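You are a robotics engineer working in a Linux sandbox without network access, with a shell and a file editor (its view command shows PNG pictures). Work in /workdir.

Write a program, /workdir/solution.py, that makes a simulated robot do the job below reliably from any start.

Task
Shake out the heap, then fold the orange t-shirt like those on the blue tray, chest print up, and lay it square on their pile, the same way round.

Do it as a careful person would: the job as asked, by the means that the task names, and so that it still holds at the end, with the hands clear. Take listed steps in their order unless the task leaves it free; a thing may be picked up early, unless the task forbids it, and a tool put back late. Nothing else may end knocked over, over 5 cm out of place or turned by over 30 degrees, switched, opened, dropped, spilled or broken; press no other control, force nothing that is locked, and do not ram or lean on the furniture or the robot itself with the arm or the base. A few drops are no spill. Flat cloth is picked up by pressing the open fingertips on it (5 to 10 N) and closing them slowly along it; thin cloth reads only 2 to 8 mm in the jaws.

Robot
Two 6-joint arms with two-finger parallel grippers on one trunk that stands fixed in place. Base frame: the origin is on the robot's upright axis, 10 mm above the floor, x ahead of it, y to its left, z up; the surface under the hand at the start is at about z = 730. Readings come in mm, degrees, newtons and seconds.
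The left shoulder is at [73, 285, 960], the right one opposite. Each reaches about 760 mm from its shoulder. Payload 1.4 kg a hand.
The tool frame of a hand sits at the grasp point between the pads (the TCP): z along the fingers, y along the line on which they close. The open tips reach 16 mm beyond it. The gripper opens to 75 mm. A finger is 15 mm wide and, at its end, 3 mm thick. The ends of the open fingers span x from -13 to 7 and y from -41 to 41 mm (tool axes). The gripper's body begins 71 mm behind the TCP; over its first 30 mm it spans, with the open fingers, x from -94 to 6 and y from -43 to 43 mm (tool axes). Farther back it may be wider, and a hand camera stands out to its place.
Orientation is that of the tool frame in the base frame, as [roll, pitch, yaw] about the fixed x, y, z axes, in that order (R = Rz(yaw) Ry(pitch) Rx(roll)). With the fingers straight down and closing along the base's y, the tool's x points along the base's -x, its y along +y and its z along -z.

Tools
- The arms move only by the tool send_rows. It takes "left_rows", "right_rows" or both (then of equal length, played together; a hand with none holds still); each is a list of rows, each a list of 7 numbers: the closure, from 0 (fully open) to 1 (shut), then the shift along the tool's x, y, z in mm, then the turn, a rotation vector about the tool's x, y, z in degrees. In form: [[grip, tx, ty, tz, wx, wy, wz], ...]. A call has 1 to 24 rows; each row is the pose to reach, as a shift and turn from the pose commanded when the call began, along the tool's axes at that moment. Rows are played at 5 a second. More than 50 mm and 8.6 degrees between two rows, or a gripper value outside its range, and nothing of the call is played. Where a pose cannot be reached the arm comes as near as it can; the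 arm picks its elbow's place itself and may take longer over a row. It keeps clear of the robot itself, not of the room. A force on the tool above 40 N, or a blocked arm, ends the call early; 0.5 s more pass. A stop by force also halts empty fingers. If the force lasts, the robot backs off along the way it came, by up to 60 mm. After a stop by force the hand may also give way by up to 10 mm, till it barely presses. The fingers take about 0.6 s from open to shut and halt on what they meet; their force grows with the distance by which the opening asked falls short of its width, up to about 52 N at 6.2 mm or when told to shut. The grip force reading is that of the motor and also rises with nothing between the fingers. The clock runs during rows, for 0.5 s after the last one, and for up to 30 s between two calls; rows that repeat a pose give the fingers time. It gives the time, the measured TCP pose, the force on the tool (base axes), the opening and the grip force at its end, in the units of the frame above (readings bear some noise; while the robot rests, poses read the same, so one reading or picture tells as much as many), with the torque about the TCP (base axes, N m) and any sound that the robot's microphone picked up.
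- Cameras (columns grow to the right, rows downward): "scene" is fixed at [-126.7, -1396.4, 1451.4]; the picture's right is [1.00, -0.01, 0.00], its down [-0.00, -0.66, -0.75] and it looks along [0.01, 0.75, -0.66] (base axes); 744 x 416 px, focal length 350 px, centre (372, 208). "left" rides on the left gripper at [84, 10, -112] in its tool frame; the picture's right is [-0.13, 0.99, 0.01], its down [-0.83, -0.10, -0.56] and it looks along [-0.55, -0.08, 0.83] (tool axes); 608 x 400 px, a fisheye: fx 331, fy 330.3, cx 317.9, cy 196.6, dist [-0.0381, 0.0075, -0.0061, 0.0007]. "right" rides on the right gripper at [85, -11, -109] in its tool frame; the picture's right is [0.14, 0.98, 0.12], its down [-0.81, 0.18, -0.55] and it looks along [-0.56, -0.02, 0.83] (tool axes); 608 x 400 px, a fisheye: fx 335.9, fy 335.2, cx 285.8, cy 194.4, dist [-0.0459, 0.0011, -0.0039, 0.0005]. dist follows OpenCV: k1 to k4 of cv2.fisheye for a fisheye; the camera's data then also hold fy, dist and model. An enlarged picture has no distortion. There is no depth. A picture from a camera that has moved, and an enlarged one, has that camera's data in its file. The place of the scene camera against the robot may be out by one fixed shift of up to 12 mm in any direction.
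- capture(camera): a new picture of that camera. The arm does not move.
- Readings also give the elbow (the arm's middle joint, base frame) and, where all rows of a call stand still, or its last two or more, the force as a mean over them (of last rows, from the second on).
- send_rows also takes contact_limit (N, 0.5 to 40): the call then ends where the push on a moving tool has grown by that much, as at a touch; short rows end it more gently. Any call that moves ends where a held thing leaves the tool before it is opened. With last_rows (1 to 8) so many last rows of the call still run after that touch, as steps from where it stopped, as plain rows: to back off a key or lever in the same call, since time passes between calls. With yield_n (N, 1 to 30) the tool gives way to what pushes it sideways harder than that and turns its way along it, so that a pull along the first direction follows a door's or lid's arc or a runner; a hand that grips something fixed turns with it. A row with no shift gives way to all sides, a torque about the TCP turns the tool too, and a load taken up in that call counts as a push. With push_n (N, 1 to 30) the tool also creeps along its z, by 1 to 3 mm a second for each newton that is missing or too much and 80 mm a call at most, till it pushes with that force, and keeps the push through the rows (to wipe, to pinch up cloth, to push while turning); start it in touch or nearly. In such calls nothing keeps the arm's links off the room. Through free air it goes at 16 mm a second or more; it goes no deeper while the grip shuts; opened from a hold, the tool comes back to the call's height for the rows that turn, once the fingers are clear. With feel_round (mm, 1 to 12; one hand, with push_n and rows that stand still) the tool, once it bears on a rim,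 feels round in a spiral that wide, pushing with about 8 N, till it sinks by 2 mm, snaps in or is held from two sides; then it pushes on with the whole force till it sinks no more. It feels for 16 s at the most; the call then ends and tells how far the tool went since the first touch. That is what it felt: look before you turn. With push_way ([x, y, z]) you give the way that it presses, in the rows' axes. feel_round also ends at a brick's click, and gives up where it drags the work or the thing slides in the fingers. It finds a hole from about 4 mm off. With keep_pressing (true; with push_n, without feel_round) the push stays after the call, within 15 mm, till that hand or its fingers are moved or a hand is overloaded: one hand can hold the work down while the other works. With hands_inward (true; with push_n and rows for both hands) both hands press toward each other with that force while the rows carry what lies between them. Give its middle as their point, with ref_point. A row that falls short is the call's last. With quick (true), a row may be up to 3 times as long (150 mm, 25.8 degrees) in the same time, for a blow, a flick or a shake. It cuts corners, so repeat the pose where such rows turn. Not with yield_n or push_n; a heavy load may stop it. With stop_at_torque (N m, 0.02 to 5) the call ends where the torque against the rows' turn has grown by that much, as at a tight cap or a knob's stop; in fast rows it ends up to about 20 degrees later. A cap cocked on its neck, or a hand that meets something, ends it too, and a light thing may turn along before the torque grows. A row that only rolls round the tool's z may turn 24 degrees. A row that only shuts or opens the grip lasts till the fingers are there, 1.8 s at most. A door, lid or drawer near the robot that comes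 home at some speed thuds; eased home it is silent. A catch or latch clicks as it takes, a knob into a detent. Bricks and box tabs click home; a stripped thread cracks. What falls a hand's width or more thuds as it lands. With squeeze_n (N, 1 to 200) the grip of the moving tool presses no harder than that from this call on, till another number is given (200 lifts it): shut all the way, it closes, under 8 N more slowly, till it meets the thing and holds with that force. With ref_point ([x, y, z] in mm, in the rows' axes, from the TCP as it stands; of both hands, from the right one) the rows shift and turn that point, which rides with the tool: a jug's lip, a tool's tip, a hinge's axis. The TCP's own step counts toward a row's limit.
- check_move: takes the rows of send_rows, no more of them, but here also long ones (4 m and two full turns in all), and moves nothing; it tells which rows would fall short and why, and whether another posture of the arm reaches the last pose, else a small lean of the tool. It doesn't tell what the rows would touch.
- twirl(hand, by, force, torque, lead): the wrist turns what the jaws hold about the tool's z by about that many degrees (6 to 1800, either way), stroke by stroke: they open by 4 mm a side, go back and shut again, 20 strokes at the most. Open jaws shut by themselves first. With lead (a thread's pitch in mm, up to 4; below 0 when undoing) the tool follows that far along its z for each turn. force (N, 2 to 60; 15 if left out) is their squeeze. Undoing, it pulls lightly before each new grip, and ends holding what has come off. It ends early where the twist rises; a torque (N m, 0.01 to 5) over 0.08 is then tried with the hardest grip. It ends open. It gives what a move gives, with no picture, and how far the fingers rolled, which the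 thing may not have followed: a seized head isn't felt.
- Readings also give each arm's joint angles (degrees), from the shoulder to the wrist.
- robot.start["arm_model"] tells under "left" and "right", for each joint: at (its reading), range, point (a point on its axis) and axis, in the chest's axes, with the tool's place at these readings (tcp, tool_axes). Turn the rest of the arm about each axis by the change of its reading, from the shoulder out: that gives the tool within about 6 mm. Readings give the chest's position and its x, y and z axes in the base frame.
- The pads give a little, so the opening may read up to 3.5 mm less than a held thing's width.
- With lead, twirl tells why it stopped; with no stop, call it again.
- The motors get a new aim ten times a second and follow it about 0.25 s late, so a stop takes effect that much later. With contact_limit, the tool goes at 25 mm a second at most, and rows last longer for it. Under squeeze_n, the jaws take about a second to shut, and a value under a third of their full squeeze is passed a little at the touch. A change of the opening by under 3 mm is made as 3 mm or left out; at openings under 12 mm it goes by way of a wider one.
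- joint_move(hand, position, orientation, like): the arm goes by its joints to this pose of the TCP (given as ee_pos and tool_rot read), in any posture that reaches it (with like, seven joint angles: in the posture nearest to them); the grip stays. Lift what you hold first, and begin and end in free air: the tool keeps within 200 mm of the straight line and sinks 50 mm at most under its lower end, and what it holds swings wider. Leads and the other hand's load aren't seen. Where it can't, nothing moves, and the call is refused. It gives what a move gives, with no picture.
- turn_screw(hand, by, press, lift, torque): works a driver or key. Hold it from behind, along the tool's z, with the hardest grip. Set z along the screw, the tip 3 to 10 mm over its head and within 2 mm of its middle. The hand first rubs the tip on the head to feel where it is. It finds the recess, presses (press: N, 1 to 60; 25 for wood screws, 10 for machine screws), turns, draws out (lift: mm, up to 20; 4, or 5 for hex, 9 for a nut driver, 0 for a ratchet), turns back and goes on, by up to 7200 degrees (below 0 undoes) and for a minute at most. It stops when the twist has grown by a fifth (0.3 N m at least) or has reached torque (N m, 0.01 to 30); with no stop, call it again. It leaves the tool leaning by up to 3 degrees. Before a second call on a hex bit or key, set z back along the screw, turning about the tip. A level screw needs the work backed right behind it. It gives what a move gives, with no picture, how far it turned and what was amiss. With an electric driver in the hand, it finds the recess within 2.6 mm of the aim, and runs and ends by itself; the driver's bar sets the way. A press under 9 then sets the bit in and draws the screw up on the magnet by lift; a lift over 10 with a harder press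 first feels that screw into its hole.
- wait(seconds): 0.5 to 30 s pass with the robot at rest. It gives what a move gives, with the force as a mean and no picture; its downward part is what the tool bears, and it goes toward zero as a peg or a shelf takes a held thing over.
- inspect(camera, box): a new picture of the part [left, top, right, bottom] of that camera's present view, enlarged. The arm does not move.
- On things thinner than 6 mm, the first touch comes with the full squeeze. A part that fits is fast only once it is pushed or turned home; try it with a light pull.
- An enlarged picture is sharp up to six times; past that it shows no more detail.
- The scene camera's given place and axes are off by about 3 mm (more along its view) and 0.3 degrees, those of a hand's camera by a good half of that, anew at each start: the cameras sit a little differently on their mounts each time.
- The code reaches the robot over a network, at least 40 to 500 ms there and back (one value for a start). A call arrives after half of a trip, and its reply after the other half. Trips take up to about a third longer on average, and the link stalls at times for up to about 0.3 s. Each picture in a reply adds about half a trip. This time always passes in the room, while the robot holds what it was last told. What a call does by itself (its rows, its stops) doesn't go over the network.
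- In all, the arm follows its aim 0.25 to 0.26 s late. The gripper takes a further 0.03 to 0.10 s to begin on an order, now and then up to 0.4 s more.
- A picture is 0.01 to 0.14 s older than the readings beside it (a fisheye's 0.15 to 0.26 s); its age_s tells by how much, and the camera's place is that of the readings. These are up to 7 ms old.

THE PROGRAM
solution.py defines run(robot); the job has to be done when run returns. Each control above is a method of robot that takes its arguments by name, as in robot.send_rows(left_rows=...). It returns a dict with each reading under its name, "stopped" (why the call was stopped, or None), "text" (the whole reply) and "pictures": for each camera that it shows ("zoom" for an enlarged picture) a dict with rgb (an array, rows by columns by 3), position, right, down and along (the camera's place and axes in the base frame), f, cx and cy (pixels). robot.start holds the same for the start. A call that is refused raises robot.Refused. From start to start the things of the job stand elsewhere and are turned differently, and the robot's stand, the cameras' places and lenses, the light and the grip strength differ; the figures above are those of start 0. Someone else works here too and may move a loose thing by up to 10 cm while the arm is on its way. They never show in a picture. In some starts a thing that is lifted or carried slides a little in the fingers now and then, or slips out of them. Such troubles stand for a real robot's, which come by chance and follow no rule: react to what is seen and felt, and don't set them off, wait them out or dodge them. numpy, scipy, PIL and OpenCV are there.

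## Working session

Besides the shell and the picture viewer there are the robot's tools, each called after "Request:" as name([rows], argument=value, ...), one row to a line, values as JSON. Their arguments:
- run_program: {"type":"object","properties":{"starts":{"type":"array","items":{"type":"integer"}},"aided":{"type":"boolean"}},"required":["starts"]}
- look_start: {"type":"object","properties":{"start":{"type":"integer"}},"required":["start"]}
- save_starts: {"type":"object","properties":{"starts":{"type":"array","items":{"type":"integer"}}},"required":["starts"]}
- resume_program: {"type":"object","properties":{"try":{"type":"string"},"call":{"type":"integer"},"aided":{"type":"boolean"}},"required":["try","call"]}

Start 0 reads:
clock: 0.0
left_ee_pos: [270.8, -1.5, 982.4]
left_tool_rot: [-179.3, -0.5, 179.7]
left_ft_force: [0.5, 0.5, -0.3]
left_torque: [-0.01, -0.02, -0.01]
left_grip_width: 75.1
left_grasp_force: 0.0
left_joint angles: [49.5, 27.9, 0.0, 69.3, 82.7, 89.2, 49.2]
left_elbow: [153.0, 191.0, 1192.9]
right_ee_pos: [258.5, -296.8, 1008.4]
right_tool_rot: [179.6, -0.1, -179.8]
right_ft_force: [-0.1, -0.4, -0.5]
right_torque: [0.01, 0.02, 0.0]
right_grip_width: 75.1
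right_grasp_force: 0.2
right_joint angles: [0.5, -6.1, 0.0, 103.9, 82.2, 89.6, 0.4]
right_elbow: [52.1, -300.0, 1223.0]
chest position: [-0.0, -0.1, 960.0]
chest axes: [[1.0, 0.0, 0.0], [0.0, 1.0, 0.0], [0.0, 0.0, 1.0]]
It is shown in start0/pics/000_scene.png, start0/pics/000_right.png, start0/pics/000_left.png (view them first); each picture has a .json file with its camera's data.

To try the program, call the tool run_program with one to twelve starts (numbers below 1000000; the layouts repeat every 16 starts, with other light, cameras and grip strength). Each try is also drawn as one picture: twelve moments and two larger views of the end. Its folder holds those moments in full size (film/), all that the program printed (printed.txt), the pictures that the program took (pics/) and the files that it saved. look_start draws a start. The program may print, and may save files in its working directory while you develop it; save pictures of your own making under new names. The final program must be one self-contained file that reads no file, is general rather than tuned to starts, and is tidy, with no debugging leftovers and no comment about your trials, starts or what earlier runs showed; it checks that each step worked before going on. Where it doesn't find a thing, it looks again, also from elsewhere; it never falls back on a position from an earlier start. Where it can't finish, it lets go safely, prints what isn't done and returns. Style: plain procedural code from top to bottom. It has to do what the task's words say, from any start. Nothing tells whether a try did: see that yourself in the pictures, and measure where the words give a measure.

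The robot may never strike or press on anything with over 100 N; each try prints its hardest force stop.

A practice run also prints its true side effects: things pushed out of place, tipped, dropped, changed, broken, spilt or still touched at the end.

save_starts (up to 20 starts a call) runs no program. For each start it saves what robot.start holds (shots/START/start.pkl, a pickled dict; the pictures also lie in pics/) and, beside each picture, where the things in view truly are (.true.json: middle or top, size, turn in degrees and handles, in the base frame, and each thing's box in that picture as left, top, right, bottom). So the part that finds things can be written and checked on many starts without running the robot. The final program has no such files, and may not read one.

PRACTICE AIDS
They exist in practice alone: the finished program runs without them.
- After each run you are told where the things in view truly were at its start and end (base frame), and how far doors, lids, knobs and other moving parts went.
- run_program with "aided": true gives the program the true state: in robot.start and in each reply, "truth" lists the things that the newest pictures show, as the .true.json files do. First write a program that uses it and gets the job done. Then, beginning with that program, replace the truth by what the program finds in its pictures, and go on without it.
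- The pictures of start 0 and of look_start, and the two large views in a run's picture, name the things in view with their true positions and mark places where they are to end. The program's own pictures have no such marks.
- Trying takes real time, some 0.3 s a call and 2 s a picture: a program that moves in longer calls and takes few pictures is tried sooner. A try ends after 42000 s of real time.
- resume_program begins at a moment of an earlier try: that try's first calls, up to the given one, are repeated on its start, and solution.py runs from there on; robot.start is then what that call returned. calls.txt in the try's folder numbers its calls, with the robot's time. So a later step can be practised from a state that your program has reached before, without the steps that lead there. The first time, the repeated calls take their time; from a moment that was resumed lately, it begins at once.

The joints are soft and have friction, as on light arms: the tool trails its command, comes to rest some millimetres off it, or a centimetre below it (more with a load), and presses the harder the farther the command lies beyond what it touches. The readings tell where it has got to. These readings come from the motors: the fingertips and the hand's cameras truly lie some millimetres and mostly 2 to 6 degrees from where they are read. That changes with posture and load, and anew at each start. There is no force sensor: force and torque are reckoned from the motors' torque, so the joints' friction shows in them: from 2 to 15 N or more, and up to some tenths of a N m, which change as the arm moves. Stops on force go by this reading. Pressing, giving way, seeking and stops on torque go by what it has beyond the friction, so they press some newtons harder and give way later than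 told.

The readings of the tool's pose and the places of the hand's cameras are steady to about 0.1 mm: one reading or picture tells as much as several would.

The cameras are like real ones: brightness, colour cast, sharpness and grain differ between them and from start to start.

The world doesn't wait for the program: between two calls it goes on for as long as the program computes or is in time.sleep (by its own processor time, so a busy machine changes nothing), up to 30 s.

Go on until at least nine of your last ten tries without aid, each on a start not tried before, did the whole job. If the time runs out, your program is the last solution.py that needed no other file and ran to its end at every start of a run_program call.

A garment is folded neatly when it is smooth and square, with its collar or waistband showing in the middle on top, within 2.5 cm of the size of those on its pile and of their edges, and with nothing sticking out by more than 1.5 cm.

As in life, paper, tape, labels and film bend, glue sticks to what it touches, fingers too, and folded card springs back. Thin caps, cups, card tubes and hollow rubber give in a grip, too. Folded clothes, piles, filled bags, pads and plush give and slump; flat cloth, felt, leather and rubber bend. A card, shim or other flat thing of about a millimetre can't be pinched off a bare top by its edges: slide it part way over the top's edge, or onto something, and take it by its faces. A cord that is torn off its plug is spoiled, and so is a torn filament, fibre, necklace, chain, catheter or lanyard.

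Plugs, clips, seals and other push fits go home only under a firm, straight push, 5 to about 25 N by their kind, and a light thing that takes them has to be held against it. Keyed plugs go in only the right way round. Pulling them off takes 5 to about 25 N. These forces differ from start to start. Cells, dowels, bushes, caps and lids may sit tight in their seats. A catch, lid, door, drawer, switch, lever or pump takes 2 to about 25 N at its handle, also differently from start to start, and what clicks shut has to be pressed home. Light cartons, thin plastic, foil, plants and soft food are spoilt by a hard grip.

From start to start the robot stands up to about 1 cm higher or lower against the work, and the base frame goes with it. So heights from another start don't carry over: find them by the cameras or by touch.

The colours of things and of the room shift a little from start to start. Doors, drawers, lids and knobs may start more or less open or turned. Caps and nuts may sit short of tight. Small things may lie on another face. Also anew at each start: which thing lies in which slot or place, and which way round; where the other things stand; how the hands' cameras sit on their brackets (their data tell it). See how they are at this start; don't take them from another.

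```bash
cd /workdir; ls -laR . | head -50; cat start0/pics/*.json; nproc; free -g; python3 -V
```

```text
.:
total 16
drwxr-xr-x  4 agent agent 4096 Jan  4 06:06 .
drwxr-xr-x 22 root  root  4096 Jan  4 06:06 ..
drwxr-xr-x  2 agent agent 4096 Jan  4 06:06 pics
drwxr-xr-x  3 agent agent 4096 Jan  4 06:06 start0

./pics:
total 8
drwxr-xr-x 2 agent agent 4096 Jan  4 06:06 .
drwxr-xr-x 4 agent agent 4096 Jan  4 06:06 ..

./start0:
total 12
drwxr-xr-x 3 agent agent 4096 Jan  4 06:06 .
drwxr-xr-x 4 agent agent 4096 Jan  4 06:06 ..
drwxr-xr-x 2 agent agent 4096 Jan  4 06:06 pics

./start0/pics:
total 1116
drwxr-xr-x 2 agent agent   4096 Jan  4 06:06 .
drwxr-xr-x 3 agent agent   4096 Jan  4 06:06 ..
-rw-r--r-- 1 agent agent    272 Jan  1  1970 000_left.json
-rw-r--r-- 1 agent agent 327069 Jan  1  1970 000_left.png
-rw-r--r-- 1 agent agent    275 Jan  1  1970 000_right.json
-rw-r--r-- 1 agent agent 308578 Jan  1  1970 000_right.png
-rw-r--r-- 1 agent agent    196 Jan  1  1970 000_scene.json
-rw-r--r-- 1 agent agent 479414 Jan  1  1970 000_scene.png
{"position": [188.1, 10.2, 1093.8], "right": [0.1351, 0.9906, -0.0213], "down": [0.8283, -0.1011, 0.551], "along": [0.5437, -0.092, -0.8342], "f": 331.0, "cx": 317.9, "cy": 196.6, "fy": 330.3, "dist": [-0.0381, 0.0075, -0.0061, 0.0007], "model": "fisheye", "age_s": 0.215}{"position": [172.1, -309.7, 1116.8], "right": [-0.1421, 0.984, -0.1077], "down": [0.8143, 0.1781, 0.5525], "along": [0.5628, -0.0092, -0.8266], "f": 335.9, "cx": 285.8, "cy": 194.4, "fy": 335.2, "dist": [-0.0459, 0.0011, -0.0039, 0.0005], "model": "fisheye", "age_s": 0.222}{"position": [-126.7, -1396.4, 1451.4], "right": [1.0, -0.0074, 0.0], "down": [-0.0049, -0.6597, -0.7515], "along": [0.0056, 0.7515, -0.6597], "f": 350.2, "cx": 372.0, "cy": 208.0, "age_s": 0.023}2
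               total        used        free      shared  buff/cache   available
Mem:               3           0           3           0           0           3
Swap:              0           0           0
Python 3.13.15
```

View /workdir/start0/pics/000_scene.png

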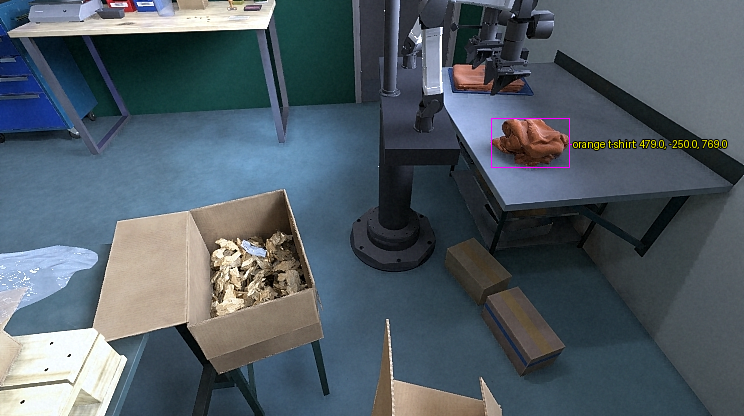

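View /workdir/start0/pics/000_left.png

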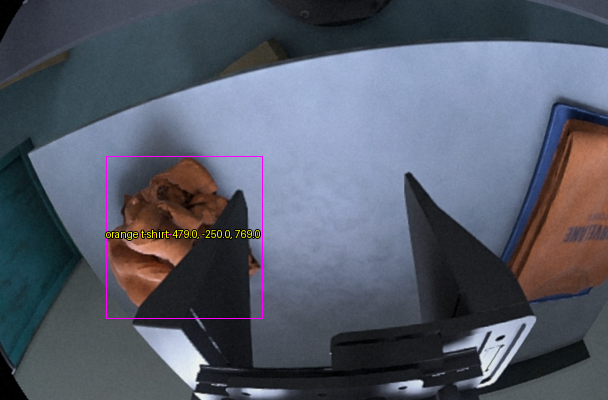

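View /workdir/start0/pics/000_right.png

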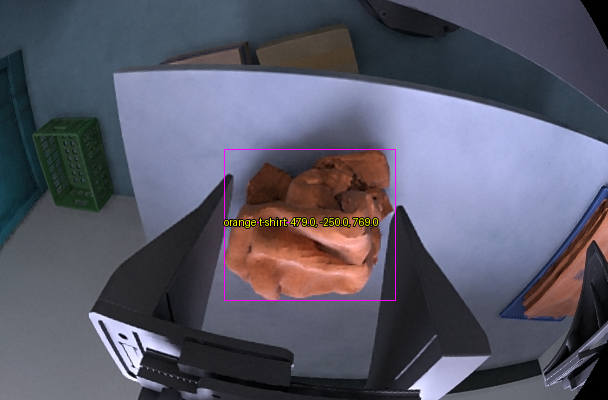

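Request:
save_starts(starts=[0,1,2,3,4,5,6,7,8,9,10,11,12,13,14,15])

```text
shots/0: start.pkl, pics/000_scene.true.json, pics/000_right.true.json, pics/000_left.true.json
shots/1: start.pkl, pics/000_scene.true.json, pics/000_right.true.json, pics/000_left.true.json
shots/2: start.pkl, pics/000_scene.true.json, pics/000_right.true.json, pics/000_left.true.json
shots/3: start.pkl, pics/000_scene.true.json, pics/000_right.true.json, pics/000_left.true.json
shots/4: start.pkl, pics/000_scene.true.json, pics/000_right.true.json, pics/000_left.true.json
shots/5: start.pkl, pics/000_scene.true.json, pics/000_right.true.json, pics/000_left.true.json
shots/6: start.pkl, pics/000_scene.true.json, pics/000_right.true.json, pics/000_left.true.json
shots/7: start.pkl, pics/000_scene.true.json, pics/000_right.true.json, pics/000_left.true.json
shots/8: start.pkl, pics/000_scene.true.json, pics/000_right.true.json, pics/000_left.true.json
shots/9: start.pkl, pics/000_scene.true.json, pics/000_right.true.json, pics/000_left.true.json
shots/10: start.pkl, pics/000_scene.true.json, pics/000_right.true.json, pics/000_left.true.json
shots/11: start.pkl, pics/000_scene.true.json, pics/000_right.true.json, pics/000_left.true.json
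shots/12: start.pkl, pics/000_scene.true.json, pics/000_right.true.json, pics/000_left.true.json
shots/13: start.pkl, pics/000_scene.true.json, pics/000_right.true.json, pics/000_left.true.json
shots/14: start.pkl, pics/000_scene.true.json, pics/000_right.true.json, pics/000_left.true.json
shots/15: start.pkl, pics/000_scene.true.json, pics/000_right.true.json, pics/000_left.true.json
```

Request:
look_start(start=1)

```text
clock: 0.0
left_ee_pos: [274.1, -31.6, 985.6]
left_tool_rot: [-177.9, 0.5, 179.8]
left_ft_force: [-0.2, -0.3, 0.3]
left_torque: [0.01, 0.01, 0.02]
left_grip_width: 75.0
left_grasp_force: 0.0
left_joint angles: [51.7, 33.0, 0.0, 60.4, 84.5, 89.1, 51.6]
left_elbow: [162.1, 171.0, 1181.0]
right_ee_pos: [264.7, -397.9, 1032.5]
right_tool_rot: [179.7, 0.3, 179.9]
right_ft_force: [0.1, 0.6, 0.5]
right_torque: [-0.01, 0.03, 0.02]
right_grip_width: 75.0
right_grasp_force: 0.1
right_joint angles: [-21.7, -0.2, 0.0, 92.8, 87.3, 89.7, -21.6]
right_elbow: [78.0, -307.0, 1224.1]
chest position: [0.1, -0.1, 960.0]
chest axes: [[1.0, 0.0, 0.0], [0.0, 1.0, 0.0], [0.0, 0.0, 1.0]]
pictures: runs/002_start1/pics/000_scene.png, runs/002_start1/pics/000_right.png, runs/002_start1/pics/000_left.png
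```

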